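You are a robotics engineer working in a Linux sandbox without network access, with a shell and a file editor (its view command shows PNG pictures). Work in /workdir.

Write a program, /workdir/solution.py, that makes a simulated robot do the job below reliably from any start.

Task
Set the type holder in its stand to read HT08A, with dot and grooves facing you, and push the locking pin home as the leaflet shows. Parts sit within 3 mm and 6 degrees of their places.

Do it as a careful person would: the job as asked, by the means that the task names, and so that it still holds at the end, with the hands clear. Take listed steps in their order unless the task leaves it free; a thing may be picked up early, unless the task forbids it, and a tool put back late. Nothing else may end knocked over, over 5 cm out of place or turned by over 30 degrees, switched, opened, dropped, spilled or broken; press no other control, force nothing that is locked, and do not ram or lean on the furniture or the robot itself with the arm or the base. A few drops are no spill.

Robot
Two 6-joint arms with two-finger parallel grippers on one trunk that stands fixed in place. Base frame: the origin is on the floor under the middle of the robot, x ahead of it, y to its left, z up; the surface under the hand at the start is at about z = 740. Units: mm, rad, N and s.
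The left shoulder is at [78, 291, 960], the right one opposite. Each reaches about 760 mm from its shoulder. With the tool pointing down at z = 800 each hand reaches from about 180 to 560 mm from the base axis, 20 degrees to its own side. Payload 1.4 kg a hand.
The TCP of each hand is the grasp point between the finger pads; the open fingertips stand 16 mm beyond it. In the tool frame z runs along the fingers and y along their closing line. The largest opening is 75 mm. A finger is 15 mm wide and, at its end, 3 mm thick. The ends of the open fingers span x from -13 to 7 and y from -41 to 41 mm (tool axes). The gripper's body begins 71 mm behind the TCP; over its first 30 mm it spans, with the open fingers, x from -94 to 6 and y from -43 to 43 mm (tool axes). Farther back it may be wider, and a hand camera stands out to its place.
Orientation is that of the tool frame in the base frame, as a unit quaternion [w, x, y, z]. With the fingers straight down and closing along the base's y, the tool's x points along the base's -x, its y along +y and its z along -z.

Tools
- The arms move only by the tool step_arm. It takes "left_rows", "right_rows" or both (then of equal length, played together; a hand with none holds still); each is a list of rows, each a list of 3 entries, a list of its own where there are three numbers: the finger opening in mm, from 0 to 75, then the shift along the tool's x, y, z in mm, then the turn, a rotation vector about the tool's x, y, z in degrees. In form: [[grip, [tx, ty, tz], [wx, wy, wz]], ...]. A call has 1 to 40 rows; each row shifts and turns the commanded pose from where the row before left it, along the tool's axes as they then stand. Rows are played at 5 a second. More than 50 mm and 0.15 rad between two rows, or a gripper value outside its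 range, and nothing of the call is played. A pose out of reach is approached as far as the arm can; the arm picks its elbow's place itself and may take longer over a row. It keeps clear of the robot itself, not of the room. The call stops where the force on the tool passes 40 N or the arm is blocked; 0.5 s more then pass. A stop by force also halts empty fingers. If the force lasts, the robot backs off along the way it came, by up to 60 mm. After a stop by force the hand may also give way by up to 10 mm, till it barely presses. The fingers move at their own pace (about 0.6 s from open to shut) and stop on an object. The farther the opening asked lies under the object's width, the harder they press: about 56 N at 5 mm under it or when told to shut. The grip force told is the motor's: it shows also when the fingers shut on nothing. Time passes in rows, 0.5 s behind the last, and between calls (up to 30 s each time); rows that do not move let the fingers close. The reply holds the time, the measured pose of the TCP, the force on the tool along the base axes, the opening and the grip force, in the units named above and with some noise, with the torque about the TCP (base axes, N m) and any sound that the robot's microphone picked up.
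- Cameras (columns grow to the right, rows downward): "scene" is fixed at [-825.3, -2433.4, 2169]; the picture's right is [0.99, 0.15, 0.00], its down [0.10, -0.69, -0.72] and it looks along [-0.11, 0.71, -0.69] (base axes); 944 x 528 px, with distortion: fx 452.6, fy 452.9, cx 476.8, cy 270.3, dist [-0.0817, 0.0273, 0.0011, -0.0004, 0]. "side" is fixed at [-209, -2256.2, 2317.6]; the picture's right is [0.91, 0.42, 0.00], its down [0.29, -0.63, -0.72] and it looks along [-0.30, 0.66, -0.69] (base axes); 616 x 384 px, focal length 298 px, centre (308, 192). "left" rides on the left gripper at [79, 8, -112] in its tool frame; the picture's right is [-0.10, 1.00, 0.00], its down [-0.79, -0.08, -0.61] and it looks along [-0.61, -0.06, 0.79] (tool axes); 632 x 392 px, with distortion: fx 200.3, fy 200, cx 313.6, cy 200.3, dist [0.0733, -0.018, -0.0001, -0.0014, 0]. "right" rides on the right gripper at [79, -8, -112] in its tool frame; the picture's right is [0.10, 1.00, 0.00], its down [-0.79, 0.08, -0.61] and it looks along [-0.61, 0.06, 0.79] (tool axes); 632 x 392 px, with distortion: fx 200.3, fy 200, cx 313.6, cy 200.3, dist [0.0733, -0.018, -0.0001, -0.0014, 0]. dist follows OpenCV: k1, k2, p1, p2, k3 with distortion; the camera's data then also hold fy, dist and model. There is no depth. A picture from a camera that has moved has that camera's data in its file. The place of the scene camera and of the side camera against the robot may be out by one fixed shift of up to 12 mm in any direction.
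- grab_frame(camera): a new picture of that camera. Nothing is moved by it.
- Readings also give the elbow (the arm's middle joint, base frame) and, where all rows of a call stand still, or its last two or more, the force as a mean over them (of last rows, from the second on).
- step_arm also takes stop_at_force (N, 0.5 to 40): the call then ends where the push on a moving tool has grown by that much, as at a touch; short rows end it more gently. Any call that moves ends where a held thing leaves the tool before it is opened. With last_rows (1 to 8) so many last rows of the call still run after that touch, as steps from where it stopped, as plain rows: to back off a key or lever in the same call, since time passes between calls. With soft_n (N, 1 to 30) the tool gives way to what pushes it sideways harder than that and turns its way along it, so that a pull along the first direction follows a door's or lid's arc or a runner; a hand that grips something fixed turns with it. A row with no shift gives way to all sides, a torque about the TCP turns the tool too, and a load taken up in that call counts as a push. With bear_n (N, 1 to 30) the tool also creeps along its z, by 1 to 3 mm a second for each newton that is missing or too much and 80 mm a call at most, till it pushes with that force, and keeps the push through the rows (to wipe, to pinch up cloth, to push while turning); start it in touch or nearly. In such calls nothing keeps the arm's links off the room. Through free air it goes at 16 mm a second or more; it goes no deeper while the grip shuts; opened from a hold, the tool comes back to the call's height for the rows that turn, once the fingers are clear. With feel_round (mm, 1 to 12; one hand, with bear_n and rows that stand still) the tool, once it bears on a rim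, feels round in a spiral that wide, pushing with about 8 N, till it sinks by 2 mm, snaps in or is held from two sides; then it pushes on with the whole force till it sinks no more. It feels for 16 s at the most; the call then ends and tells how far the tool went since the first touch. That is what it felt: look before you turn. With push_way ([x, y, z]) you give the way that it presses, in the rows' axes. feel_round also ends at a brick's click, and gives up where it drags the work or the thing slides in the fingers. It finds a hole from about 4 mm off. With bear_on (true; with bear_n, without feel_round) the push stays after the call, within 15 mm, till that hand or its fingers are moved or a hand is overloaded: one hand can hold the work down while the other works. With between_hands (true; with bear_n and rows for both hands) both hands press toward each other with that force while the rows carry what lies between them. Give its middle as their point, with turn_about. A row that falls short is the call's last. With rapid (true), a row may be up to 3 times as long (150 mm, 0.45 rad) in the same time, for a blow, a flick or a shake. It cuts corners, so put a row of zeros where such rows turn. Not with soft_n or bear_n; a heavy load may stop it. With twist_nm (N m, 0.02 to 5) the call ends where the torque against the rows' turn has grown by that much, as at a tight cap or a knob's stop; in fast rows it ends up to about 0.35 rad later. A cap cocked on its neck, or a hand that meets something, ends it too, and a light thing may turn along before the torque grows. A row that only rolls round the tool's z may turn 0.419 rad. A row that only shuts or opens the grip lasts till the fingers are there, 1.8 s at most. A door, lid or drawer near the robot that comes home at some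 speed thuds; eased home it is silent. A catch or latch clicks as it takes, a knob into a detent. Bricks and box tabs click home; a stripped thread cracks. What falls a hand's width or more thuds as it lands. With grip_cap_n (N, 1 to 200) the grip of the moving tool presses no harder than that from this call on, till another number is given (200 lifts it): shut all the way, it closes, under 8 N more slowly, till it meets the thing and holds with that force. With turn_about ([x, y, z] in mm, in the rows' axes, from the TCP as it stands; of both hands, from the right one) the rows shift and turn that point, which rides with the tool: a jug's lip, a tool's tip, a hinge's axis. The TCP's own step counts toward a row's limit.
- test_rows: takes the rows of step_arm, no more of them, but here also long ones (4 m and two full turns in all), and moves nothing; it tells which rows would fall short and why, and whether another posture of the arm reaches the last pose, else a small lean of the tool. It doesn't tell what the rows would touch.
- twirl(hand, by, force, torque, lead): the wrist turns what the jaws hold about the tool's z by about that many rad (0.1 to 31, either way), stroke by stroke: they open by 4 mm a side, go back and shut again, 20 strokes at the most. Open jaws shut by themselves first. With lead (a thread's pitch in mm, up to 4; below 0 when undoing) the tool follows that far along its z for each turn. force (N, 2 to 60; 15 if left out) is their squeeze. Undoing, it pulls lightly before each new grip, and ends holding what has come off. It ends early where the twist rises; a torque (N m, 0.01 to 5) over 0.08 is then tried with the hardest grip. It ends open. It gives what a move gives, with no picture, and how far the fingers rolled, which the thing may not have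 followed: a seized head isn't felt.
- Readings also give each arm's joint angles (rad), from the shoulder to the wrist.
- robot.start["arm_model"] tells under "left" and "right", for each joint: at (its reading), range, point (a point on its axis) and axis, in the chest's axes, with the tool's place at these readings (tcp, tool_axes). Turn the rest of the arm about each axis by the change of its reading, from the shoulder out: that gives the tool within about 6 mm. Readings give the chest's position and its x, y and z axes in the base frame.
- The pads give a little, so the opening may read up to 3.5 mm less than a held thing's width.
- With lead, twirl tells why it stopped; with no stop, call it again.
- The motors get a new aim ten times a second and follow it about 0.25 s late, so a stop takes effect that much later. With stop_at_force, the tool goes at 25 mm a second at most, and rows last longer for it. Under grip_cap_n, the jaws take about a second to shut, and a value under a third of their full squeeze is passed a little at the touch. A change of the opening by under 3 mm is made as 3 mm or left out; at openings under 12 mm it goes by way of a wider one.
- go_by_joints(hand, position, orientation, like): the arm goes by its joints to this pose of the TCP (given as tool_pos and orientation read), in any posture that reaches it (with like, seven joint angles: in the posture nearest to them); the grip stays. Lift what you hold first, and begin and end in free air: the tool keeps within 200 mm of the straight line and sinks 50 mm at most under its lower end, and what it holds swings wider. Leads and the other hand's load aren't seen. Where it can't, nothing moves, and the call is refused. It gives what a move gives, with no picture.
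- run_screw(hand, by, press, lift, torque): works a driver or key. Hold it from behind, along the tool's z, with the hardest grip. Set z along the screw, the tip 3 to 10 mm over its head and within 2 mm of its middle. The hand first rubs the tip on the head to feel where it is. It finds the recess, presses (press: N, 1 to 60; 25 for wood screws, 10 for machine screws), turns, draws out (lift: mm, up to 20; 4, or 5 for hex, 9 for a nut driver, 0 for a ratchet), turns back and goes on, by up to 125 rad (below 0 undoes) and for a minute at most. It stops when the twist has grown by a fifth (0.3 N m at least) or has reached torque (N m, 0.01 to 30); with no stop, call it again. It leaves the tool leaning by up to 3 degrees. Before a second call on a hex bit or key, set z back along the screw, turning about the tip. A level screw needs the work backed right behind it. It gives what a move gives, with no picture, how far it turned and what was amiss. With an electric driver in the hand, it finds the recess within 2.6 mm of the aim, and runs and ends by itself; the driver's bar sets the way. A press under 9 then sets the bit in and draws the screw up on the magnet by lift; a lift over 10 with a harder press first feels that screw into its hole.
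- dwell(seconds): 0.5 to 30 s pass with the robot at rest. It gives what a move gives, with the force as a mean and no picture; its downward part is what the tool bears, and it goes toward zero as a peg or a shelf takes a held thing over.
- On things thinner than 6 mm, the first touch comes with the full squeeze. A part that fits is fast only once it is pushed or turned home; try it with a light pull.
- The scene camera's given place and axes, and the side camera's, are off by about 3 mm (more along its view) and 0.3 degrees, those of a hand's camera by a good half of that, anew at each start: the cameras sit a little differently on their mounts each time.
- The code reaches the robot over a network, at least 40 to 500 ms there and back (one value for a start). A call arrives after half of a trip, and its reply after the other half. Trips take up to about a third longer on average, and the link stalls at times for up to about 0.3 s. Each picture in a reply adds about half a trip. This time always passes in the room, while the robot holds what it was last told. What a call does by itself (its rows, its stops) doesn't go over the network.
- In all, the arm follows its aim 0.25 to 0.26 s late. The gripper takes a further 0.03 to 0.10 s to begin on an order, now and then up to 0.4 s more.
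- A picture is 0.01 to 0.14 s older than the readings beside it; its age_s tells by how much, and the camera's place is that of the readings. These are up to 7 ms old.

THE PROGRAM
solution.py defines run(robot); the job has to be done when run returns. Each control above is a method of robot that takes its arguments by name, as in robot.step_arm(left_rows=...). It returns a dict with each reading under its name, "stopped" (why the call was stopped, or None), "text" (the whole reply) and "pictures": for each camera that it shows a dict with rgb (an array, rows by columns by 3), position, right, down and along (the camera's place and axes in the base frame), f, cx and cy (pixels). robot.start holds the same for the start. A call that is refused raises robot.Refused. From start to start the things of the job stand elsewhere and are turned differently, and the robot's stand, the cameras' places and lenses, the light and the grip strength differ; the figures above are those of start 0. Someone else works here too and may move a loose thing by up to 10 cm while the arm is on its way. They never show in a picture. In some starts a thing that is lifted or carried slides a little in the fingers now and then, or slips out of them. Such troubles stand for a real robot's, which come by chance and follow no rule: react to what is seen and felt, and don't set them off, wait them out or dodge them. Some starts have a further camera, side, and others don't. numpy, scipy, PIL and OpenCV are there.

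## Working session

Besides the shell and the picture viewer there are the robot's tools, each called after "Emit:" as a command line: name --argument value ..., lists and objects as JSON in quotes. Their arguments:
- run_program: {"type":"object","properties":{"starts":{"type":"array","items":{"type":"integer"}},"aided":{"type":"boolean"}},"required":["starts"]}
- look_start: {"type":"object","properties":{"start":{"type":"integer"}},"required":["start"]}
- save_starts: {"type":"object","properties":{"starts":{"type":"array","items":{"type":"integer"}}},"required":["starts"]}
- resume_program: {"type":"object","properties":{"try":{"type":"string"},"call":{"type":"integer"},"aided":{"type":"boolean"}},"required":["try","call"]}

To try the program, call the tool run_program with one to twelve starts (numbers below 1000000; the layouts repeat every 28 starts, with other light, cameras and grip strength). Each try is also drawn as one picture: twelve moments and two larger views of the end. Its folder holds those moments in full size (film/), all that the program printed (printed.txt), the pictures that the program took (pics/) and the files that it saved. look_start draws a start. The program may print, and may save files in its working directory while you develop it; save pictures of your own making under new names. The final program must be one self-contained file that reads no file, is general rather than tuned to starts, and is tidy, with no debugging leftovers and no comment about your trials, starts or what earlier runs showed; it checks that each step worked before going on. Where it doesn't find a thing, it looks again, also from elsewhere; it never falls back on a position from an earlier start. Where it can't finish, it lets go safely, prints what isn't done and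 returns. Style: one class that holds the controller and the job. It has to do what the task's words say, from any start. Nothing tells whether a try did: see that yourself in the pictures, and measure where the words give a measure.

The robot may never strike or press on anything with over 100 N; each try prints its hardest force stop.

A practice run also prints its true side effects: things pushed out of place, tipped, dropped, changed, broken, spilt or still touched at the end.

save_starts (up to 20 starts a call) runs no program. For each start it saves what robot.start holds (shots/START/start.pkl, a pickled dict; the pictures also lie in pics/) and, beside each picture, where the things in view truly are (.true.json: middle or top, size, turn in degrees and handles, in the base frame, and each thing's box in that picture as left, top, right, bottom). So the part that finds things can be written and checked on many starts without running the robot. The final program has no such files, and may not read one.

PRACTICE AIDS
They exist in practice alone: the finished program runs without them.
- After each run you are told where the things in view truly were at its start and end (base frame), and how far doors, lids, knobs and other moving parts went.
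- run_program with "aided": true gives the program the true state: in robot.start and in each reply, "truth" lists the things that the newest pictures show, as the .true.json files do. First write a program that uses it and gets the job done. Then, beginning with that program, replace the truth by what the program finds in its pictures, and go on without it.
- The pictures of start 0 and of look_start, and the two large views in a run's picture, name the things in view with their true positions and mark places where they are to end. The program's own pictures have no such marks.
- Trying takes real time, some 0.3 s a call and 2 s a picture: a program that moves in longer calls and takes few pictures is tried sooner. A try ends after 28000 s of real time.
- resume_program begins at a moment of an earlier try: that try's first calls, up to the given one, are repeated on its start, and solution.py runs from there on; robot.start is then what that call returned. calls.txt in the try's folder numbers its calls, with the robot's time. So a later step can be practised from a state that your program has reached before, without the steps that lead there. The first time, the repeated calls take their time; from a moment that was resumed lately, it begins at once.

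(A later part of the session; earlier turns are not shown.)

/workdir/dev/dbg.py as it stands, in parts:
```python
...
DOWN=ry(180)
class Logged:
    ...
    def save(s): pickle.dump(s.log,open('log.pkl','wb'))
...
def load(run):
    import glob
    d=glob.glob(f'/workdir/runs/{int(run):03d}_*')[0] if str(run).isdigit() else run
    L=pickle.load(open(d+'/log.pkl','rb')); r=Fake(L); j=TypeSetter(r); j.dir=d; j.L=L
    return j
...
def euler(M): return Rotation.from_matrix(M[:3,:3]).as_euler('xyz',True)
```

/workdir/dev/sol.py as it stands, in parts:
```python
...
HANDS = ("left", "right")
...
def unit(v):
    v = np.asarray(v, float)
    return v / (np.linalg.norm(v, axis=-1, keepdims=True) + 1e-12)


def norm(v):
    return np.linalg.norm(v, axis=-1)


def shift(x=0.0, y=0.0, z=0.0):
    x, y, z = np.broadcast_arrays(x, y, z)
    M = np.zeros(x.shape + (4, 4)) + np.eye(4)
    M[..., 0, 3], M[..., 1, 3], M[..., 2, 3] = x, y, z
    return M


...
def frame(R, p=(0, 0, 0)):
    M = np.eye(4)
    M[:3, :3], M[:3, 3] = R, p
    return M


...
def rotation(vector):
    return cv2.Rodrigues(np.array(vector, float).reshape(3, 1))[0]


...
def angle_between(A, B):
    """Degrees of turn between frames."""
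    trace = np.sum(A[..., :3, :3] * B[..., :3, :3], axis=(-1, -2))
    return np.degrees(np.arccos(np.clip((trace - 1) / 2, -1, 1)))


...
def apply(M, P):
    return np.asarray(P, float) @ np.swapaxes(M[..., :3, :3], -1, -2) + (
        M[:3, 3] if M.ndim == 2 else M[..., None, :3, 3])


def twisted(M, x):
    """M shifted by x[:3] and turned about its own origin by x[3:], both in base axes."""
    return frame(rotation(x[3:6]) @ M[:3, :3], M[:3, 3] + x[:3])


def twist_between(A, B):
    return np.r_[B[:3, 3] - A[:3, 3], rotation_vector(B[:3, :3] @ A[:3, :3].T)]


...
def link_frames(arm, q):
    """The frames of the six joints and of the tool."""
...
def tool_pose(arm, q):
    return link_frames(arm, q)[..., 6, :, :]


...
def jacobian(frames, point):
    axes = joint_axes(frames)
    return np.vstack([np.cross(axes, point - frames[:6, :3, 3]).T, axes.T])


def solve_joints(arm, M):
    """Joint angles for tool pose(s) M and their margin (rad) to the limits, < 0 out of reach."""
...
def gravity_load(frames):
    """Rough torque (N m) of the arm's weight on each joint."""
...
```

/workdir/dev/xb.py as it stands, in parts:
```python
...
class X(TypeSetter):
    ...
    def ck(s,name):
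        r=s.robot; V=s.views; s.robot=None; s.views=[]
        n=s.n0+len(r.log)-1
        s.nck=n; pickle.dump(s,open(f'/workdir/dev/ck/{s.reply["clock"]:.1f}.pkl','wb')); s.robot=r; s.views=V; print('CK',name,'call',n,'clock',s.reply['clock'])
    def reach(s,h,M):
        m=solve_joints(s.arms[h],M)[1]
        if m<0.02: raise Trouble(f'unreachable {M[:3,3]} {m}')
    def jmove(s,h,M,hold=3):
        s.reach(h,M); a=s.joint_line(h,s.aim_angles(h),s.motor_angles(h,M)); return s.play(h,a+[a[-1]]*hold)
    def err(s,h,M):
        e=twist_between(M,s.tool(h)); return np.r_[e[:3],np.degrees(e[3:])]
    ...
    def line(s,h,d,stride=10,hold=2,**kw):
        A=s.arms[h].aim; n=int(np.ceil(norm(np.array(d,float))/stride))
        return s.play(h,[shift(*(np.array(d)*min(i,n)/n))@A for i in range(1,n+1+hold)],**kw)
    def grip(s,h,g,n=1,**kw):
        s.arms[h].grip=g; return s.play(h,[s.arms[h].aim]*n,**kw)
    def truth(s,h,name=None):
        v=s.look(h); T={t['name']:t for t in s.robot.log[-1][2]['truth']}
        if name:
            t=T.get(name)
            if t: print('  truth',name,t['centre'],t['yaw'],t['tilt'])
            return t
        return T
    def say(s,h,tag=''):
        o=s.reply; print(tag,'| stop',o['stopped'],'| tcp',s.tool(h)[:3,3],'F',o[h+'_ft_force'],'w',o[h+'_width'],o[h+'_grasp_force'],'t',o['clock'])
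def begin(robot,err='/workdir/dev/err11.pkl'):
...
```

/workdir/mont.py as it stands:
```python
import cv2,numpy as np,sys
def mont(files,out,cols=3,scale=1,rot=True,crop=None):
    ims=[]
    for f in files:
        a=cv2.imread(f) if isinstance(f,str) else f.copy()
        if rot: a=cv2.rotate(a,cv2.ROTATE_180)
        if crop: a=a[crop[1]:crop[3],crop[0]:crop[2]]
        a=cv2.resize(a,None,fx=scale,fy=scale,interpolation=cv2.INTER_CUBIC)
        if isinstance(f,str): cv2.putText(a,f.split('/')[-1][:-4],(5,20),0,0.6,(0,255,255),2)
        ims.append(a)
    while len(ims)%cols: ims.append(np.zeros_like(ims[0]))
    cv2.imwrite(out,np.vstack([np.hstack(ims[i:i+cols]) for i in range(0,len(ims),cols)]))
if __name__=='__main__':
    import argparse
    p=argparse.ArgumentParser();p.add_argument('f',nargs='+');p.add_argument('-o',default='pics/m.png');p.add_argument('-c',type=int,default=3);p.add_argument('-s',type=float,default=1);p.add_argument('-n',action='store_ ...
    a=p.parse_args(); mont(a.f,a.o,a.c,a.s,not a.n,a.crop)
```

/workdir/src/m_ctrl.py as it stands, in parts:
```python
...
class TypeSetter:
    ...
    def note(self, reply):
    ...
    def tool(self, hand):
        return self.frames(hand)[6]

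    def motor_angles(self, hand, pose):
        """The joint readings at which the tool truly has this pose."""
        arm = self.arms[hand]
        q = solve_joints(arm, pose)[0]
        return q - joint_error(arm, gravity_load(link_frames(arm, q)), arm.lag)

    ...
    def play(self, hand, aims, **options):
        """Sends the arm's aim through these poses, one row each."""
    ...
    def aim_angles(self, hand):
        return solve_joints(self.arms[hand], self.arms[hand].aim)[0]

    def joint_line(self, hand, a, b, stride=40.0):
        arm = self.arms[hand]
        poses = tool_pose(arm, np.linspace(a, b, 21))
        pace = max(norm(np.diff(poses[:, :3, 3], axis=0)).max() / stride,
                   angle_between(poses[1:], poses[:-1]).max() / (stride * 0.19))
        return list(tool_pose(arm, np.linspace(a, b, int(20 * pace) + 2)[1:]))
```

```bash
cd /workdir; grep -v -e '^left_' -e '^right_' -e '^chest' runs/012_start11/printed.txt; P=runs/012_start11/pics; python3 mont.py $(ls $P/*left.png | tail -8) -c 3 -s 1 -n
```

```text
  settle [-0.17  1.94  0.73  0.25  0.02  0.58] cmd-q [-0.08  0.15 -0.   -0.29  0.1   0.35]
  settle [-0.15  0.96  0.42  0.16 -0.05  0.1 ] cmd-q [-0.13  0.24 -0.04 -0.44  0.19  0.41]
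  settle [ 0.35  0.27 -0.98  0.16 -0.05 -0.06] cmd-q [-0.13 -0.02 -0.05 -0.3   0.34  0.35]
  settle [ 0.15  0.07 -0.78  0.16 -0.05 -0.06] cmd-q [-0.05 -0.25 -0.02 -0.22  0.5   0.33]
  settle [-0.56 -0.33  0.09 -0.31  0.17 -0.22] cmd-q [-0.08 -0.09 -0.13 -0.17  0.2   0.04]
  truth type holder [246.0, 131.0, 773.0] -101.0 0
  settle [-0.99 -1.44  1.63 -0.47  0.18 -0.3 ] cmd-q [ 0.07  0.1   0.09 -0.47  0.09  0.11]
  settle [-0.81 -0.34 -0.45 -0.39  0.1  -0.21] cmd-q [ 0.06  0.31 -0.24 -0.11 -0.25 -0.11]
  settle [ 1.37 -1.76 -0.35 -0.35 -0.02 -0.05] cmd-q [-0.06  0.1  -0.02  0.13 -0.45 -0.27]
  settle [ 0.56 -1.44 -0.14 -0.17 -0.07 -0.02] cmd-q [-0.01 -0.01  0.13  0.31 -0.35 -0.16]
  settle [-0.73  0.38 -0.93 -0.05  0.02 -0.02] cmd-q [-0.    0.01 -0.13  0.64 -0.44 -0.16]
  settle [-0.97  1.86 -0.42  0.33  0.19  0.06] cmd-q [-0.09  0.   -0.3   0.42 -0.41 -0.15]
  truth type holder [246.0, 131.0, 773.0] -101.0 0
clock: 20.9
left joints allow a turn about the tool's z of: [0.349, -3.142]
  truth type holder [247.0, 131.0, 774.0] -101.0 0
lifted | stop None | tcp [242.97 128.26 881.47] F [0.6, 0.1, -6.3] w 26.9 59.7 t 23.5
  truth type holder [248.0, 129.0, 850.0] -101.0 0
  settle [-0.71 -3.04 -0.97 -0.31 -0.13  0.14] cmd-q [ 0.1   0.08 -0.3   0.57 -0.22  0.25]
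  settle [ 0.37 -1.25 -0.67 -0.32 -0.13  0.14] cmd-q [ 0.15  0.14 -0.51  1.04 -0.38  0.4 ]
  settle [-0.51 -0.16 -0.94 -0.15  0.19 -0.03] cmd-q [ 0.13  0.15 -0.72  1.2  -0.57  0.33]
  settle [-0.61  0.23 -0.74 -0.15  0.19 -0.03] cmd-q [ 0.05  0.2  -0.94  1.29 -0.85  0.24]
  settle [ 0.2   0.02  1.36 -0.16  0.19 -0.03] cmd-q [-0.06  0.1  -0.41  0.78 -1.12  0.13]
  settle [-0.29 -0.37  0.97  0.09  0.11 -0.03] cmd-q [-0.01 -0.04  0.06  0.33 -1.14  0.18]
  truth type holder [469.0, 99.0, 832.0] -90.0 1
CK above call 27 clock 33.1
clock: 34.9
left joints allow a turn about the tool's z of: [0.873, -3.142]
stopped in row 5 (left hand): the force on the tool changed by as much as was asked; the commanded pose now lies on the row's line, as far along as the tool got
  truth type holder [467.0, 101.0, 823.0] -90.0 1
cmd-q [ 0.04  0.93  3.14 -4.33 -1.1   0.23]
clock: 53.6
left joints allow a turn about the tool's z of: [1.047, -3.142]
the left tool went since the first touch: [3.5, -4.3, -20.0]
stopped in row 5 (left hand): it sank and bears again, or is held from two sides; the commanded pose is now the measured one
  truth type holder [470.0, 98.0, 803.0] -90.0 4
clock: 57.3
left joints allow a turn about the tool's z of: [0.873, -3.142]
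  truth type holder [470.0, 99.0, 803.0] -90.0 4
 | stop None | tcp [465.9   95.68 831.59] F [3.6, -1.0, 7.9] w 26.9 59.6 t 57.3
34.92731595039368
```

View /workdir/pics/m.png

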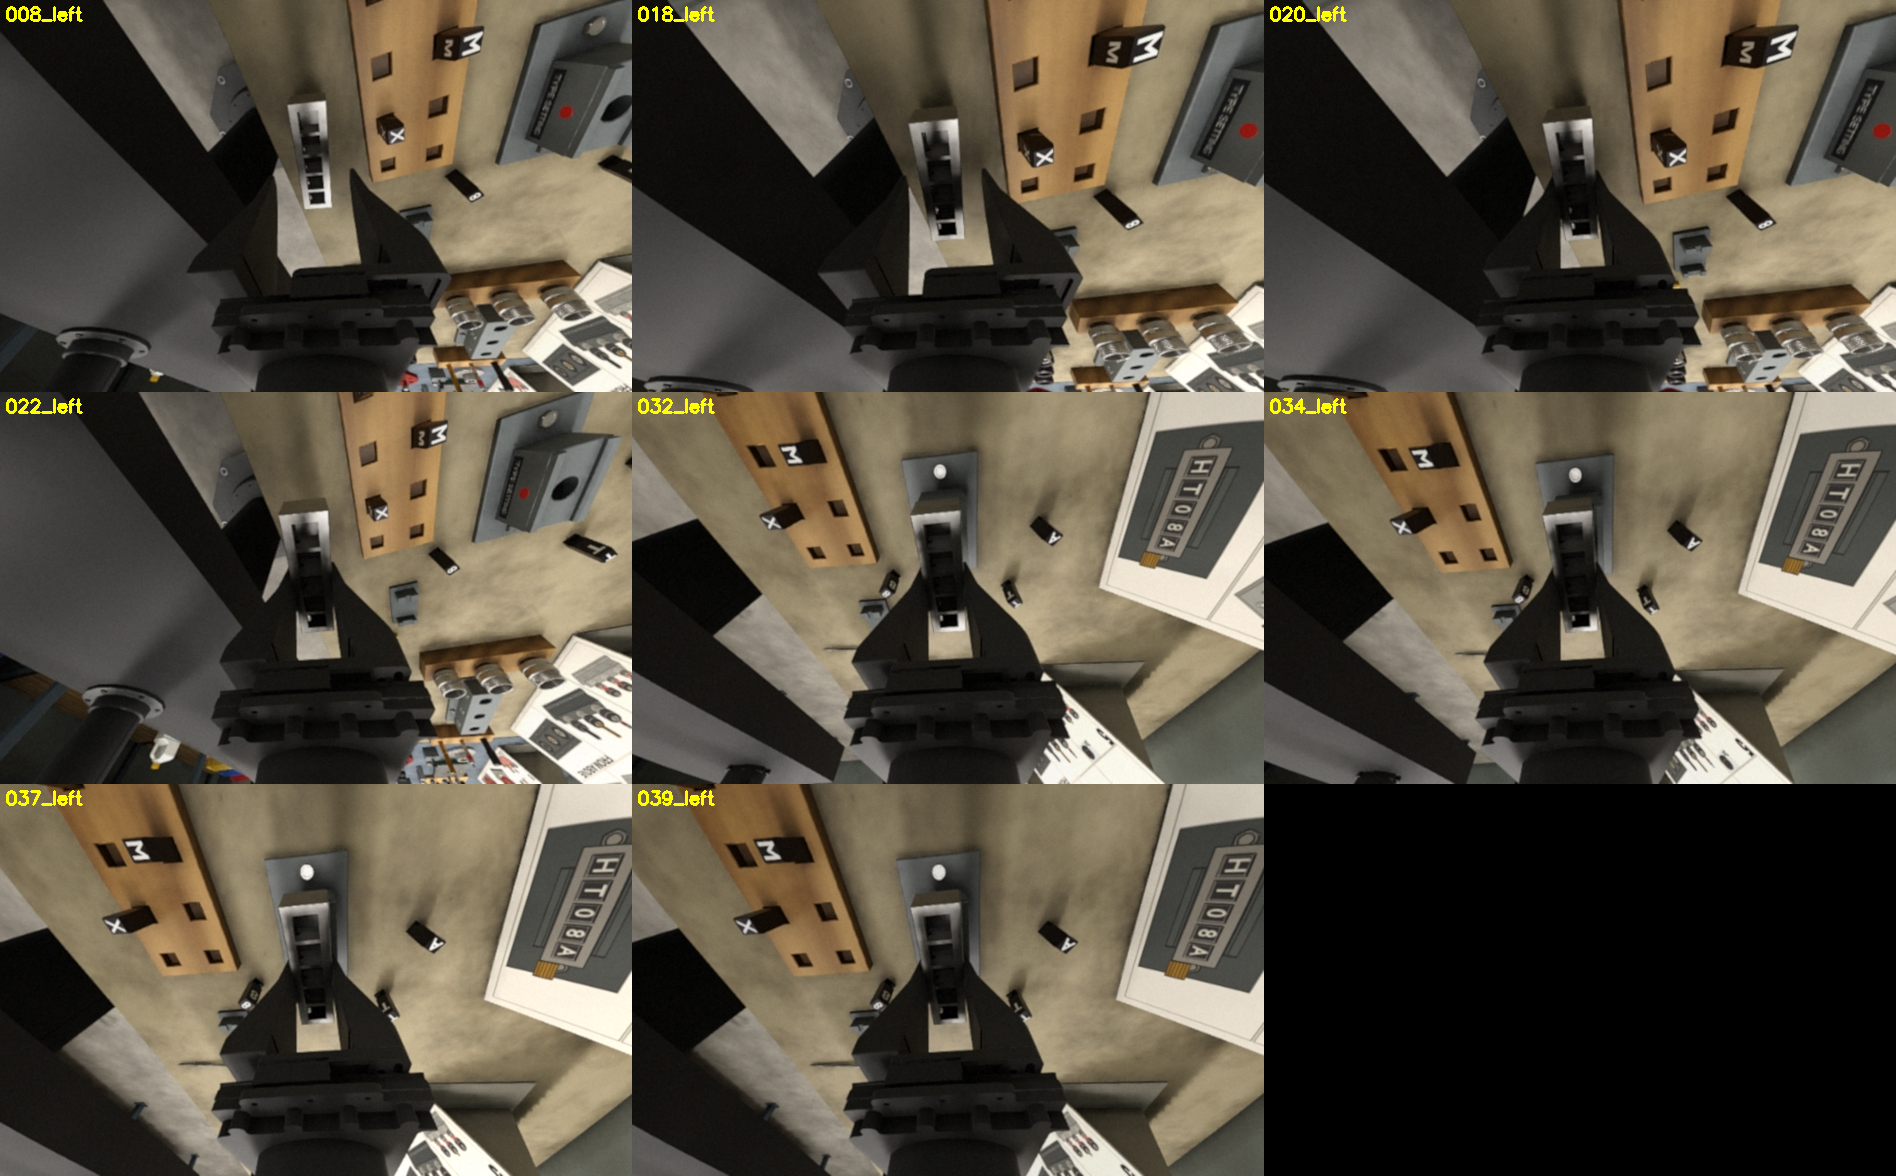

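```bash
cd /workdir; cat > dev/tmp1.py <<'EOF'
from dbg import *
def series(run):
    j=load(run); out=[]
    for n,kw,o in j.L[1:]:
        if n!='step_arm': continue
        if o['stopped']: break
        j.note(o)
        for h in HANDS:
            if h+'_rows' in kw:
                a=j.arms[h]
                for g,t,w in kw[h+'_rows']: a.aim=a.aim@frame(rotation(np.radians(w)),t)
                F=link_frames(a,a.q);J=jacobian(F,F[6,:3,3]);J[:3]/=1000
                tau=-J.T@np.r_[o[h+'_ft_force'],o[h+'_torque']]
                out.append(np.r_[solve_joints(a,a.aim)[0]-a.q,tau,gravity_load(F),a.lag,h=='left'])
    return np.array(out)
for run in (12,10,5):
    D=series(run); print(run,len(D))
    for i in range(6):
        A=np.c_[D[:,i],D[:,12+i],np.ones(len(D))]; x=np.linalg.lstsq(A,D[:,6+i],rcond=None)[0]
        B=np.c_[D[:,18+i],D[:,12+i],np.ones(len(D))]; y=np.linalg.lstsq(B,np.degrees(D[:,i]),rcond=None)[0]
        print(i,x,np.std(A@x-D[:,6+i]).round(3),'| defl deg',y,np.std(B@y-np.degrees(D[:,i])).round(2))
EOF
python3 dev/tmp1.py
```

```text
12 22
0 [-2.41  0.   -0.06] 0.186 | defl deg [ 0.04  0.   -0.  ] 0.07
1 [55.67 -0.31  1.81] 0.521 | defl deg [ 0.14  0.01 -0.15] 0.17
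2 [57.65 -0.61  2.33] 0.965 | defl deg [ 0.05 -0.19  0.75] 0.27
3 [ -2.23 -19.24  -1.04] 0.595 | defl deg [ 0.28 10.96  0.67] 0.38
4 [10.32  0.51 -0.02] 0.095 | defl deg [ 0.35 -4.16  0.11] 0.3
5 [  7.41 -54.84  -0.02] 0.093 | defl deg [  0.21 -74.19  -0.11] 0.18
10 50
0 [-8.26  0.   -0.09] 0.307 | defl deg [ 0.03  0.   -0.  ] 0.1
1 [-17.37  -0.05   0.31] 0.324 | defl deg [ 0.21  0.01 -0.01] 0.17
2 [80.33 -0.63  3.2 ] 0.916 | defl deg [ 0.11 -0.04  0.1 ] 0.26
3 [-46.65  -0.28  -0.14] 0.681 | defl deg [ 0.48 -0.13  0.08] 0.22
4 [ 6.19  0.05 -0.  ] 0.116 | defl deg [ 0.38 -0.44 -0.05] 0.21
5 [3.34 0.09 0.01] 0.116 | defl deg [0.48 0.3  0.01] 0.17
5 60
0 [-8.3   0.    0.03] 0.241 | defl deg [ 0.    0.   -0.03] 0.18
1 [-3.2  -0.12  1.05] 0.536 | defl deg [ 0.29 -0.04  0.47] 0.34
2 [ 4.8  -2.1  11.46] 1.231 | defl deg [ 0.1  -0.02 -0.1 ] 0.62
3 [-29.28  -1.68   0.12] 0.954 | defl deg [ 0.53 -0.17  0.04] 0.45
4 [ 0.59 -0.42 -0.02] 0.09 | defl deg [ 0.53 -0.93  0.03] 0.17
5 [ 2.47 -3.31  0.02] 0.141 | defl deg [ 0.7   0.57 -0.02] 0.22
```

```bash
cd /workdir; cat > dev/exp.py <<'EOF'
from xb import *
def run(robot):
    j=begin(robot); h='left'; t0=time.time(); arm=j.arms[h]; D=[]
    def rec(tag): D.append((tag,j.aim_angles(h),arm.q.copy(),j.reply[h+'_ft_force'],j.reply.get(h+'_mean force'),j.reply['clock'],j.tool(h)))
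    try:
        j.jmove('right',shift(300,-250,950)@DOWN)
        arm.grip=10
        for M in (shift(400,360,800)@DOWN,shift(470,100,860)@ry(-25)@DOWN):
            j.jmove(h,shift(0,0,60)@M);j.jmove(h,M); q0=j.aim_angles(h); sg=np.array([.4,1,-1,1,1,1])
            for u in np.r_[np.arange(0,1.6,.2),np.arange(1.4,-1.6,-.2),np.arange(-1.4,.7,.2)]:
                j.play(h,[tool_pose(arm,q0+np.radians(u)*sg)]*2); rec('free')
            for i in range(4): j.note(j.robot.dwell(seconds=1)); rec('wait')
            j.jmove(h,shift(0,0,60)@M)
        j.jmove(h,shift(400,360,860)@DOWN)
        M=shift(400,360,762)@DOWN; j.jmove(h,M); rec('p')
        for d in [(0,0,-5)]*6+[(4,0,0)]*2+[(-4,0,0)]*4+[(4,0,0)]*2+[(0,4,0)]*2+[(0,-4,0)]*4+[(0,4,0)]*2+[(0,0,5)]*6:
            j.line(h,d,5,3); rec('p'); j.say(h,str(d)); print('    ',np.degrees(D[-1][1]-D[-1][2]),D[-1][4])
            if j.reply['stopped']: break
        j.line(h,(0,0,40))
    finally: j.robot.save(); print(time.time()-t0); pickle.dump(D,open('D.pkl','wb'))
EOF
```

```text
(no output)
```

Emit:
run_program --starts '[11]' --aided true

```text
start 11: the program ran to its end; ended at 136 s after 114 calls; force stops 0; side effects: none; picture: runs/013_start11/film.png
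truly, at the start (base frame, mm): type holder middle [246.0, 131.0, 773.0], turned -101.0 degrees; figure eight type middle [392.0, 35.0, 761.0], turned 123.0 degrees; letter a type middle [576.0, 87.0, 761.0], turned 143.0 degrees; letter h type middle [309.0, 288.0, 761.0], turned 126.0 degrees; figure zero type middle [441.0, 230.0, 761.0], turned -141.0 degrees; letter t type middle [549.0, 4.0, 761.0], turned -138.0 degrees; locking pin middle [281.0, -115.0, 745.0], turned -4.0 degrees; pin rest middle [350.0, -45.0, 752.0], turned -90.0 degrees; letter v type middle [317.0, 219.0, 767.0], turned -90.0 degrees; letter x type middle [317.0, 127.0, 767.0], turned -90.0 degrees; letter m type middle [363.0, 173.0, 767.0], turned -90.0 degrees; medium collet middle [315.0, -215.0, 760.0], turned -90.0 degrees; type block middle [340.0, 150.0, 748.0], turned -90.0 degrees; chuck body middle [405.0, -218.0, 779.0], turned -90.0 degrees; small collet middle [315.0, -280.0, 760.0], turned -90.0 degrees; chuck body middle [475.0, -218.0, 779.0], turned -90.0 degrees
truly, at the end (base frame, mm): type holder middle [246.0, 131.0, 773.0], turned -101.0 degrees; figure eight type middle [392.0, 35.0, 761.0], turned 123.0 degrees; letter a type middle [576.0, 87.0, 761.0], turned 143.0 degrees; letter h type middle [309.0, 288.0, 761.0], turned 126.0 degrees; figure zero type middle [441.0, 230.0, 761.0], turned -141.0 degrees; letter t type middle [549.0, 4.0, 761.0], turned -138.0 degrees; locking pin middle [281.0, -115.0, 745.0], turned -4.0 degrees; holder block middle [500.0, 250.0, 759.0], turned -90.0 degrees; letter v type middle [317.0, 219.0, 767.0], turned -90.0 degrees; letter m type middle [363.0, 173.0, 767.0], turned -90.0 degrees; small collet middle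 [315.0, -280.0, 760.0], turned -90.0 degrees; medium collet middle [315.0, -215.0, 760.0], turned -90.0 degrees; chuck body middle [405.0, -218.0, 779.0], turned -90.0 degrees; large collet middle [315.0, -345.0, 760.0], turned -90.0 degrees; type block middle [340.0, 150.0, 748.0], turned -90.0 degrees; chuck body middle [475.0, -218.0, 779.0], turned -90.0 degrees
4  0.27] [5.66, 0.56, 35.51]
(4, 0, 0) | stop None | tcp [393.48 359.6  747.09] F [0.3, -0.2, 31.8] w 10.5 0.0 t 113.9
     [ 0.12  1.84  0.73 -3.58  0.4   0.22] [1.43, -0.17, 32.44]
(4, 0, 0) | stop None | tcp [393.83 359.81 746.83] F [-0.1, -0.5, 33.2] w 10.5 0.1 t 115.3
     [ 0.02  1.72  0.63 -4.19  0.41  0.12] [0.0, -0.48, 33.07]
(0, 4, 0) | stop None | tcp [394.03 360.98 747.12] F [0.0, -3.1, 30.9] w 10.1 0.0 t 116.6
     [ 0.32  1.78  0.62 -4.26  0.2   0.53] [0.37, -2.38, 31.22]
(0, 4, 0) | stop None | tcp [394.15 362.03 746.92] F [-0.5, -3.6, 33.0] w 10.1 0.1 t 118.0
     [ 0.32  1.51  1.02 -4.77 -0.64  0.98] [0.1, -3.09, 32.66]
(0, -4, 0) | stop None | tcp [394.05 361.54 747.01] F [2.3, -0.5, 33.0] w 10.1 0.0 t 119.4
     [ 0.06  1.49  1.09 -4.76 -0.32  0.61] [2.81, -0.86, 32.66]
(0, -4, 0) | stop None | tcp [393.54 359.81 746.87] F [2.5, -0.7, 32.6] w 10.1 0.1 t 120.7
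     [ 0.03  1.59  0.89 -4.44  0.32  0.36] [2.95, -0.07, 32.39]
(0, -4, 0) | stop None | tcp [393.64 358.06 746.67] F [1.6, 1.7, 33.8] w 10.1 0.1 t 122.1
     [-0.07  1.64  0.76 -4.18  0.74  0.03] [2.26, 2.0, 32.66]
(0, -4, 0) | stop None | tcp [393.84 357.6  746.98] F [1.4, 2.5, 32.8] w 10.1 0.1 t 123.4
     [-0.24  1.56  0.97 -4.33  1.42 -0.48] [2.09, 3.04, 32.99]
(0, 4, 0) | stop None | tcp [393.81 358.25 746.88] F [0.0, -0.1, 33.5] w 10.1 0.1 t 124.8
     [ 0.08  1.62  0.82 -4.23  1.43 -0.05] [-0.14, 0.41, 32.54]
(0, 4, 0) | stop None | tcp [393.87 359.99 747.05] F [-1.4, 0.1, 32.7] w 10.5 0.0 t 126.2
     [ 0.2   1.67  0.8  -4.34  0.88  0.3 ] [-0.3, -0.18, 32.94]
(0, 0, 5) | stop None | tcp [395.85 360.28 750.01] F [0.9, -0.7, 29.9] w 10.5 0.0 t 127.5
     [ 0.17  1.38  0.85 -3.65  0.81  0.27] [1.49, -0.08, 29.62]
(0, 0, 5) | stop None | tcp [397.78 360.64 752.1 ] F [3.0, -0.2, 22.3] w 10.5 0.0 t 128.9
     [ 0.16  1.23  0.46 -2.3   0.8   0.26] [2.51, 0.04, 22.59]
(0, 0, 5) | stop None | tcp [398.36 360.43 753.17] F [3.7, 0.5, 15.0] w 10.5 0.0 t 130.2
     [ 0.19  0.84  0.12 -1.22  0.74  0.29] [3.31, 0.39, 14.89]
(0, 0, 5) | stop None | tcp [398.66 360.63 754.16] F [2.8, 0.4, 5.1] w 10.5 0.0 t 131.6
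     [ 0.17  0.31 -0.03 -0.43  0.72  0.26] [2.88, 0.16, 5.98]
(0, 0, 5) | stop None | tcp [398.86 360.03 755.25] F [2.3, 0.6, -1.8] w 10.5 0.1 t 132.9
     [ 0.16 -0.19 -0.22  0.33  0.48  0.26] [2.29, -0.38, -0.91]
(0, 0, 5) | stop None | tcp [399.21 360.16 759.49] F [0.5, 0.1, -1.5] w 10.5 0.0 t 134.3
     [ 0.1  -0.22 -0.34  0.57  0.34  0.2 ] [1.06, 0.06, -1.89]
35.55190563201904
```

```bash
cd /workdir; cat > dev/tmp1.py <<'EOF'
from dbg import *
D=pickle.load(open('/workdir/runs/013_start11/D.pkl','rb')); j=load(13); arm=j.arms['left']
fr=[d for d in D if d[0]!='p']
for k,d in enumerate(fr):
    if k%39==0: q0=d[1]; print()
    print(d[0],np.degrees(d[1]-q0),np.degrees(d[1]-d[2]))
P=[d for d in D if d[0]=='p']
for d in P:
    F=link_frames(arm,d[2]);J=jacobian(F,apply(F[6],[0,0,15]));J[:3]/=1000
    f=np.array(d[4] or d[3]);print(d[6][:3,3],f,'tau',-J[:3].T@f,'defl',np.degrees(d[1]-d[2]))
EOF
python3 dev/tmp1.py
```

```text
free [0. 0. 0. 0. 0. 0.] [ 0.12  0.22  0.21 -0.64  0.34  0.31]
free [ 0.06  0.22 -0.24  0.25  0.16  0.16] [ 0.13  0.33 -0.09 -0.22  0.5   0.43]
free [ 0.18  0.38 -0.38  0.39  0.44  0.39] [ 0.19  0.29 -0.13  0.    0.67  0.59]
free [ 0.25  0.62 -0.62  0.62  0.6   0.57] [ 0.13  0.39 -0.17  0.21  0.35  0.42]
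free [ 0.31  0.76 -0.73  0.73  0.78  0.82] [ 0.05  0.38 -0.25  0.31  0.44  0.54]
free [ 0.42  1.01 -1.01  1.02  1.04  1.04] [ 0.04  0.05  0.34 -0.1   0.41  0.52]
free [ 0.48  1.17 -1.16  1.14  1.22  1.21] [ 0.11  0.27 -0.17  0.19  0.49  0.46]
free [ 0.55  1.4  -1.41  1.4   1.37  1.39] [ 0.15  0.38 -0.3   0.31  0.56  0.5 ]
free [ 0.55  1.4  -1.41  1.4   1.37  1.39] [ 0.14  0.38 -0.29  0.3   0.56  0.37]
free [ 0.48  1.17 -1.16  1.14  1.22  1.21] [ 0.05  0.13 -0.    0.03  0.4   0.18]
free [ 0.42  1.01 -1.01  1.02  1.04  1.04] [0.09 0.07 0.04 0.02 0.2  0.11]
free [ 0.31  0.76 -0.73  0.73  0.78  0.82] [-0.03 -0.16  0.28 -0.25 -0.05 -0.11]
free [ 0.24  0.62 -0.62  0.62  0.6   0.55] [ 0.09 -0.24  0.19 -0.31 -0.1  -0.21]
free [ 0.18  0.38 -0.38  0.39  0.44  0.39] [-0.02 -0.36  0.12 -0.35 -0.26 -0.3 ]
free [ 0.06  0.23 -0.24  0.25  0.16  0.16] [-0.14 -0.53  0.29 -0.5  -0.54 -0.52]
free [ 0.  0. -0.  0.  0.  0.] [ 0.02 -0.44  0.28 -0.5  -0.29 -0.24]
free [-0.07 -0.22  0.24 -0.25 -0.16 -0.18] [-0.06 -0.67  0.52 -0.75 -0.45 -0.42]
free [-0.18 -0.38  0.38 -0.38 -0.45 -0.39] [-0.09 -0.43  0.17 -0.48 -0.32 -0.43]
free [-0.25 -0.61  0.61 -0.61 -0.61 -0.65] [ 0.06 -0.4   0.11 -0.4  -0.18 -0.49]
free [-0.31 -0.83  0.84 -0.86 -0.78 -0.81] [-0.07 -0.64  0.41 -0.69 -0.34 -0.61]
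free [-0.39 -0.97  0.96 -0.96 -0.96 -1.  ] [ 0.03 -0.16 -0.25 -0.02 -0.27 -0.5 ]
free [-0.5  -1.21  1.21 -1.21 -1.23 -1.2 ] [-0.14 -0.35 -0.07 -0.14 -0.56 -0.65]
free [-0.56 -1.43  1.44 -1.45 -1.4  -1.36] [-0.06 -0.21  0.02 -0.32 -0.42 -0.56]
free [-0.56 -1.43  1.44 -1.45 -1.4  -1.36] [-0.06 -0.19 -0.01 -0.31 -0.42 -0.56]
free [-0.5  -1.21  1.21 -1.21 -1.23 -1.2 ] [ 0.06  0.01 -0.24 -0.05 -0.25 -0.34]
free [-0.39 -0.97  0.96 -0.96 -0.96 -1.  ] [ 0.08  0.11 -0.1   0.06  0.   -0.11]
free [-0.31 -0.83  0.84 -0.85 -0.78 -0.81] [ 0.16  0.23 -0.18  0.15  0.19  0.08]
free [-0.25 -0.61  0.61 -0.61 -0.61 -0.65] [-0.04  0.38 -0.28  0.31  0.12  0.09]
free [-0.18 -0.37  0.37 -0.38 -0.45 -0.39] [ 0.03  0.28 -0.13  0.25  0.32  0.37]
free [-0.07 -0.22  0.24 -0.25 -0.16 -0.17] [ 0.15  0.24 -0.1   0.19  0.64  0.47]
free [ 0.    0.   -0.01  0.    0.    0.  ] [-0.01  0.48 -0.4   0.5   0.21  0.2 ]
free [ 0.06  0.23 -0.25  0.25  0.16  0.17] [ 0.13  0.41 -0.43  0.6   0.41  0.32]
free [ 0.18  0.39 -0.39  0.39  0.44  0.39] [0.04 0.08 0.16 0.11 0.4  0.22]
free [ 0.24  0.62 -0.62  0.62  0.6   0.55] [ 0.06  0.31 -0.06  0.31  0.45  0.35]
wait [ 0.24  0.62 -0.62  0.62  0.6   0.55] [ 0.06  0.31 -0.1   0.34  0.45  0.35]
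wait [ 0.24  0.62 -0.62  0.62  0.6   0.55] [ 0.06  0.31 -0.1   0.34  0.45  0.35]
wait [ 0.24  0.62 -0.62  0.62  0.6   0.55] [ 0.06  0.3  -0.1   0.36  0.45  0.35]
wait [ 0.24  0.62 -0.62  0.62  0.6   0.55] [ 0.06  0.32 -0.14  0.37  0.45  0.34]
free [-36.85  -3.11  -9.32 -10.29 -11.57 -34.57] [-0.09  0.16  0.33 -0.64 -0.51 -0.77]

free [0. 0. 0. 0. 0. 0.] [ 0.05  0.13  0.19 -0.51 -0.23 -0.45]
free [ 0.05  0.15 -0.12  0.15  0.1   0.12] [ 0.03  0.34 -0.15 -0.2  -0.15 -0.41]
free [ 0.15  0.39 -0.38  0.39  0.35  0.36] [ 0.16  0.37 -0.35  0.04  0.17 -0.13]
free [ 0.23  0.53 -0.46  0.46  0.56  0.61] [ 0.19  0.33 -0.24  0.11  0.35  0.08]
free [ 0.29  0.78 -0.77  0.79  0.7   0.72] [ 0.16  0.37 -0.35  0.49  0.38  0.23]
free [ 0.4   1.01 -1.02  1.03  0.95  0.98] [0.12 0.09 0.22 0.08 0.5  0.29]
free [ 0.47  1.14 -1.09  1.11  1.15  1.12] [0.21 0.14 0.25 0.03 0.66 0.47]
free [ 0.47  1.14 -1.09  1.11  1.15  1.12] [0.21 0.14 0.25 0.03 0.66 0.47]
free [ 0.4   1.01 -1.02  1.03  0.95  0.98] [ 0.13 -0.    0.36 -0.06  0.46  0.31]
free [ 0.29  0.78 -0.77  0.79  0.7   0.72] [ 0.05 -0.09  0.39 -0.08  0.16  0.08]
free [ 0.23  0.53 -0.46  0.46  0.56  0.61] [ 0.11 -0.29  0.16 -0.51  0.15  0.  ]
free [ 0.15  0.39 -0.39  0.39  0.35  0.36] [ 0.08 -0.38  0.24 -0.48 -0.11 -0.32]
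free [ 0.06  0.16 -0.13  0.15  0.1   0.12] [ 0.07 -0.4   0.14 -0.47 -0.27 -0.5 ]
free [-0.   -0.01  0.03 -0.02 -0.   -0.  ] [ 0.02 -0.57  0.3  -0.64 -0.38 -0.62]
free [-0.09 -0.23  0.25 -0.24 -0.25 -0.24] [ 0.   -0.19 -0.18 -0.26 -0.26 -0.44]
free [-0.19 -0.46  0.51 -0.48 -0.51 -0.49] [-0.11 -0.44  0.17 -0.59 -0.5  -0.58]
free [-0.24 -0.61  0.63 -0.63 -0.61 -0.6 ] [-0.15 -0.59  0.32 -0.77 -0.6  -0.69]
free [-0.34 -0.84  0.88 -0.87 -0.87 -0.85] [-0.03 -0.3   0.06 -0.56 -0.43 -0.38]
free [-0.42 -0.98  0.95 -0.93 -1.08 -1.1 ] [-0.1  -0.39  0.09 -0.54 -0.56 -0.52]
free [-0.5  -1.23  1.25 -1.24 -1.24 -1.21] [-0.17 -0.57  0.42 -0.84 -0.67 -0.65]
free [-0.59 -1.43  1.47 -1.47 -1.5  -1.44] [-0.18 -0.42  0.18 -0.49 -0.53 -0.36]
free [-0.64 -1.62  1.63 -1.62 -1.61 -1.66] [-0.17 -0.51  0.45 -0.81 -0.71 -0.49]
free [-0.64 -1.62  1.63 -1.62 -1.61 -1.66] [-0.16 -0.51  0.48 -0.84 -0.71 -0.48]
free [-0.59 -1.43  1.47 -1.47 -1.5  -1.44] [-0.06 -0.34  0.28 -0.69 -0.48 -0.24]
free [-0.5  -1.23  1.25 -1.24 -1.24 -1.21] [-0.01 -0.16  0.06 -0.43 -0.24 -0.05]
free [-0.41 -0.99  0.96 -0.93 -1.08 -1.08] [ 0.03  0.03 -0.28 -0.01 -0.09  0.04]
free [-0.34 -0.84  0.88 -0.87 -0.87 -0.84] [-0.06  0.17  0.09  0.06  0.03  0.2 ]
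free [-0.25 -0.62  0.63 -0.61 -0.61 -0.6 ] [ 0.01  0.38 -0.24  0.39  0.27  0.42]
free [-0.19 -0.46  0.5  -0.48 -0.51 -0.49] [ 0.01  0.29 -0.2   0.39  0.25  0.53]
free [-0.09 -0.23  0.25 -0.24 -0.25 -0.24] [ 0.08  0.39 -0.35  0.59  0.42  0.66]
free [-0.01 -0.02  0.02 -0.   -0.   -0.01] [ 0.14  0.32 -0.29  0.54  0.42  0.48]
free [ 0.06  0.16 -0.13  0.15  0.1   0.12] [ 0.07  0.3  -0.08  0.32  0.37  0.53]
free [ 0.14  0.38 -0.36  0.38  0.35  0.36] [ 0.15  0.27 -0.16  0.46  0.49  0.68]
wait [ 0.14  0.38 -0.36  0.38  0.35  0.36] [ 0.15  0.29 -0.19  0.47  0.5   0.69]
wait [ 0.14  0.38 -0.36  0.38  0.35  0.36] [ 0.15  0.27 -0.16  0.46  0.49  0.68]
wait [ 0.14  0.38 -0.36  0.38  0.35  0.36] [ 0.14  0.25 -0.13  0.45  0.49  0.68]
wait [ 0.14  0.38 -0.36  0.38  0.35  0.36] [ 0.14  0.23 -0.1   0.44  0.49  0.67]
[399.4  360.32 764.42] [-0.22 -0.32  1.48] tau [ 0.1   0.43  0.13 -0.13 -0.04  0.01] defl [ 0.04  0.27  0.16 -0.54  0.25  0.14]
[399.67 360.61 759.12] [-0.69 -0.28  1.7 ] tau [ 0.06  0.41 -0.03 -0.25 -0.02  0.01] defl [-0.01  0.17  0.24 -0.53  0.25  0.1 ]
[398.86 360.91 754.05] [-0.06 -0.53  3.63] tau [ 0.18  1.17  0.5  -0.18 -0.07  0.02] defl [-0.06  0.11  0.29 -0.74  0.28  0.04]
[398.26 360.22 753.06] [ 1.86  0.14 14.1 ] tau [ 0.06  5.05  2.94 -0.09  0.06 -0.01] defl [ 0.03  0.71  0.32 -1.48  0.3   0.13]
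[398.45 360.07 752.28] [-0.49 -0.37 22.28] tau [ 0.1   7.21  3.17 -1.05  0.1   0.02] defl [ 0.08  1.14  0.66 -2.48  0.34  0.07]
[395.5  359.73 750.23] [ 0.18 -0.45 29.43] tau [ 0.16  9.63  4.41 -1.25  0.12  0.02] defl [ 0.1   1.59  0.57 -3.41  0.43  0.08]
[393.42 359.54 746.98] [ 0.43 -0.42 32.58] tau [ 0.17 10.64  4.85 -1.41  0.14  0.03] defl [ 0.07  1.74  0.66 -4.23  0.41  0.05]
[394.48 359.62 747.16] [-0.65 -0.67 32.26] tau [ 0.19 10.29  4.28 -1.78  0.12  0.04] defl [-0.02  1.74  0.48 -4.75  0.41  0.07]
[396.14 359.04 747.7 ] [-0.52 -0.68 31.33] tau [ 0.2  10.06  4.15 -1.83  0.11  0.04] defl [ 0.04  1.45  0.92 -5.82  0.44  0.02]
[394.29 359.36 747.63] [ 2.21 -0.23 31.87] tau [ 0.21 10.83  5.44 -1.04  0.13  0.02] defl [ 0.08  1.69  0.69 -5.01  0.54  0.06]
[393.65 359.64 747.11] [ 2.38  0.17 32.01] tau [ 0.08 10.92  5.6  -0.9   0.19 -0.  ] defl [ 0.06  1.54  1.03 -4.62  0.45  0.16]
[392.79 360.02 746.96] [ 4.64  0.2  33.64] tau [ 0.21 11.94  6.85 -0.29  0.14 -0.01] defl [ 0.06  1.67  0.98 -3.89  0.44  0.16]
[392.24 359.82 746.93] [ 5.66  0.56 35.51] tau [ 0.15 12.77  7.65  0.02  0.19 -0.03] defl [ 0.17  1.68  1.14 -3.37  0.44  0.27]
[393.48 359.6  747.09] [ 1.43 -0.17 32.44] tau [ 0.14 10.82  5.34 -1.02  0.15  0.01] defl [ 0.12  1.84  0.73 -3.58  0.4   0.22]
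[393.83 359.81 746.83] [ 0.   -0.48 33.07] tau [ 0.16 10.7   4.73 -1.54  0.14  0.03] defl [ 0.02  1.72  0.63 -4.19  0.41  0.12]
[394.03 360.98 747.12] [ 0.37 -2.38 31.22] tau [ 0.83 10.12  4.5  -1.45 -0.24  0.12] defl [ 0.32  1.78  0.62 -4.26  0.2   0.53]
[394.15 362.03 746.92] [ 0.1  -3.09 32.66] tau [ 1.05 10.5   4.5  -1.67 -0.44  0.17] defl [ 0.32  1.51  1.02 -4.77 -0.64  0.98]
[394.05 361.54 747.01] [ 2.81 -0.86 32.66] tau [ 0.46 11.19  5.79 -0.89 -0.09  0.07] defl [ 0.06  1.49  1.09 -4.76 -0.32  0.61]
[393.54 359.81 746.87] [ 2.95 -0.07 32.39] tau [ 0.2  11.16  5.88 -0.77  0.11  0.01] defl [ 0.03  1.59  0.89 -4.44  0.32  0.36]
[393.64 358.06 746.67] [ 2.26  2.   32.66] tau [-0.55 11.15  5.77 -0.86  0.55 -0.09] defl [-0.07  1.64  0.76 -4.18  0.74  0.03]
[393.84 357.6  746.98] [ 2.09  3.04 32.99] tau [-0.91 11.25  5.8  -0.88  0.81 -0.15] defl [-0.24  1.56  0.97 -4.33  1.42 -0.48]
[393.81 358.25 746.88] [-0.14  0.41 32.54] tau [-0.15 10.53  4.66 -1.52  0.4  -0.03] defl [ 0.08  1.62  0.82 -4.23  1.43 -0.05]
[393.87 359.99 747.05] [-0.3  -0.18 32.94] tau [ 0.04 10.61  4.61 -1.61  0.25  0.01] defl [ 0.2   1.67  0.8  -4.34  0.88  0.3 ]
[395.85 360.28 750.01] [ 1.49 -0.08 29.62] tau [ 0.12  9.99  4.99 -0.94  0.18 -0.  ] defl [ 0.17  1.38  0.85 -3.65  0.81  0.27]
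[397.78 360.64 752.1 ] [ 2.51  0.04 22.59] tau [ 0.14  7.98  4.48 -0.28  0.12 -0.01] defl [ 0.16  1.23  0.46 -2.3   0.8   0.26]
[398.36 360.43 753.17] [ 3.31  0.39 14.89] tau [ 0.07  5.64  3.69  0.27  0.09 -0.02] defl [ 0.19  0.84  0.12 -1.22  0.74  0.29]
[398.66 360.63 754.16] [2.88 0.16 5.98] tau [ 0.12  2.6   2.13  0.5  -0.   -0.01] defl [ 0.17  0.31 -0.03 -0.43  0.72  0.26]
[398.86 360.03 755.25] [ 2.29 -0.38 -0.91] tau [ 0.27  0.18  0.78  0.6  -0.14  0.01] defl [ 0.16 -0.19 -0.22  0.33  0.48  0.26]
[399.21 360.16 759.49] [ 1.06  0.06 -1.89] tau [ 0.04 -0.4   0.14  0.34 -0.03 -0.  ] defl [ 0.1  -0.22 -0.34  0.57  0.34  0.2 ]
```

```bash
cd /workdir; cat >> dev/xb.py <<'EOF'
STIFF=np.array([300,380,340,23,27,20.]); FRIC=np.radians([.06,.28,.14,.38,.40,.42])
def between(A,B,n):
    x=twist_between(A,B); return [twisted(A,x*i/n) for i in range(1,n+1)]
class X(X):
    def setup(s):
        for h,a in s.arms.items():
            if not hasattr(a,'goal'): a.goal=s.motor_angles(h,s.tool(h)); a.slack=np.zeros(6); a.trim=np.zeros(6); a.weight=0.; a.tip=np.zeros(3)
    def follow(s,h,poses,force=(0,0,0),force0=None,hold=2):
        arm=s.arms[h]; aims=[]; force=np.array(force,float); f0=force if force0 is None else np.array(force0,float)
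        for i,M in enumerate(poses):
            s.reach(h,M)
            q=s.motor_angles(h,M); arm.slack=np.clip(arm.slack+2*(q-arm.goal),-FRIC,FRIC); arm.goal=q
            F=link_frames(arm,q); f=f0+(force-f0)*(i+1)/len(poses)
            tau=jacobian(F,apply(F[6],arm.tip))[:3].T@f/1000+jacobian(F,apply(F[6],[0,0,15]))[:3].T@EZ*arm.weight/1000
            aims.append(tool_pose(arm,q+arm.slack+arm.trim+tau/STIFF))
        return s.play(h,aims+aims[-1:]*hold)
    def go(s,h,M,hold=3):
        arm=s.arms[h]; s.reach(h,M)
        return s.follow(h,s.joint_line(h,solve_joints(arm,s.tool(h))[0],solve_joints(arm,M)[0],32),hold=hold)
    def straight(s,h,M,stride=12,**kw):
        A=s.tool(h); n=int(max(norm(M[:3,3]-A[:3,3])/stride,angle_between(A,M)/(stride*.3)))+1
        return s.follow(h,between(A,M,n),**kw)
    def settle(s,h,M,tol=.8,n=5):
        arm=s.arms[h]
        for i in range(n):
            e=s.err(h,M)
            if s.verbose: print('  settle',e,'trim',np.degrees(arm.trim))
            if norm(e[:3])<tol and norm(e[3:])<.5: break
            d=s.motor_angles(h,M)-arm.q
            arm.slack=np.clip(arm.slack+1.5*d,-FRIC,FRIC); arm.trim+=.5*d
            s.follow(h,[M],hold=1)
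EOF
cat > dev/exp.py <<'EOF'
from xb import *
def insert(j,h,S,part,low,lean,depth,bias=3.,press=3.,side=2.5,name=None):
    """S: hole frame; part: the part's bottom frame in the tool; low: low point on the bottom"""
    arm=j.arms[h]; low=np.array(low,float); d=unit(low); arm.tip=apply(part,low)
    def pose(off,z,a): return S@shift(*(low+d*off+z*EZ))@frame(rotation(np.cross(EZ,d)*np.radians(a)))@shift(*-low)@inv(part)
    def where(tag):
        P=inv(S)@j.tool(h)@part; print('   ',tag,'low',apply(P,low)-low,'rot',euler(P),j.reply[h+'_ft_force']); return apply(P,low)-low
    R=S[:3,:3]; dn=R@-EZ; sd=R@d
    j.straight(h,pose(-bias,4,lean)); j.settle(h,pose(-bias,4,lean),1.0); where('hover')
    j.follow(h,between(pose(-bias,4,lean),pose(-bias,-2,lean),4),dn*press,0*dn); where('down')
    j.follow(h,between(pose(-bias,-2,lean),pose(1.5,-3.5,lean),6),dn*press+sd*side,dn*press); p=where('slid')
    A=shift(*(R@(p*[1,1,0])))
    j.follow(h,between(A@pose(0,p[2],lean),A@pose(0,-5,0),8),dn*press+sd*side*.5,dn*press+sd*side); p=where('upright')
    A=shift(*(R@(p*[1,1,0])))
    j.follow(h,between(A@pose(0,p[2],0),A@pose(0,-depth,0),max(4,int(depth/3))),dn*press,dn*press); p=where('in')
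    if name: j.truth(h,name)
    return p
def run(robot):
    j=begin(robot); j.setup(); h='left'; t0=time.time(); arm=j.arms[h]
    try:
        j.go('right',shift(300,-250,950)@DOWN)
        H=shift(241.5,130.9,806.4)@rz(-101)
        G=shift(0,0,-3)@DOWN
        arm.grip=55
        j.go(h,shift(0,0,40)@H@G); j.straight(h,H@G); j.settle(h,H@G)
        j.grip(h,15); part=inv(j.tool(h))@H@shift(0,0,-66.4); arm.weight=5
        j.straight(h,shift(0,0,80)@H@G); print(j.err(h,shift(0,0,80)@H@G))
        S=shift(465.7,99.6,788)@rz(-90)
        j.go(h,shift(0,0,20)@S@inv(part)); j.ck('above')
        insert(j,h,S,part,(9,0,0),9,40,name='type holder')
        arm.weight=0; j.grip(h,50,2); j.straight(h,shift(0,0,50)@j.tool(h)); j.truth(h,'type holder'); j.ck('holder in')
    finally: j.robot.save(); print(time.time()-t0)
EOF
```

```text
(no output)
```

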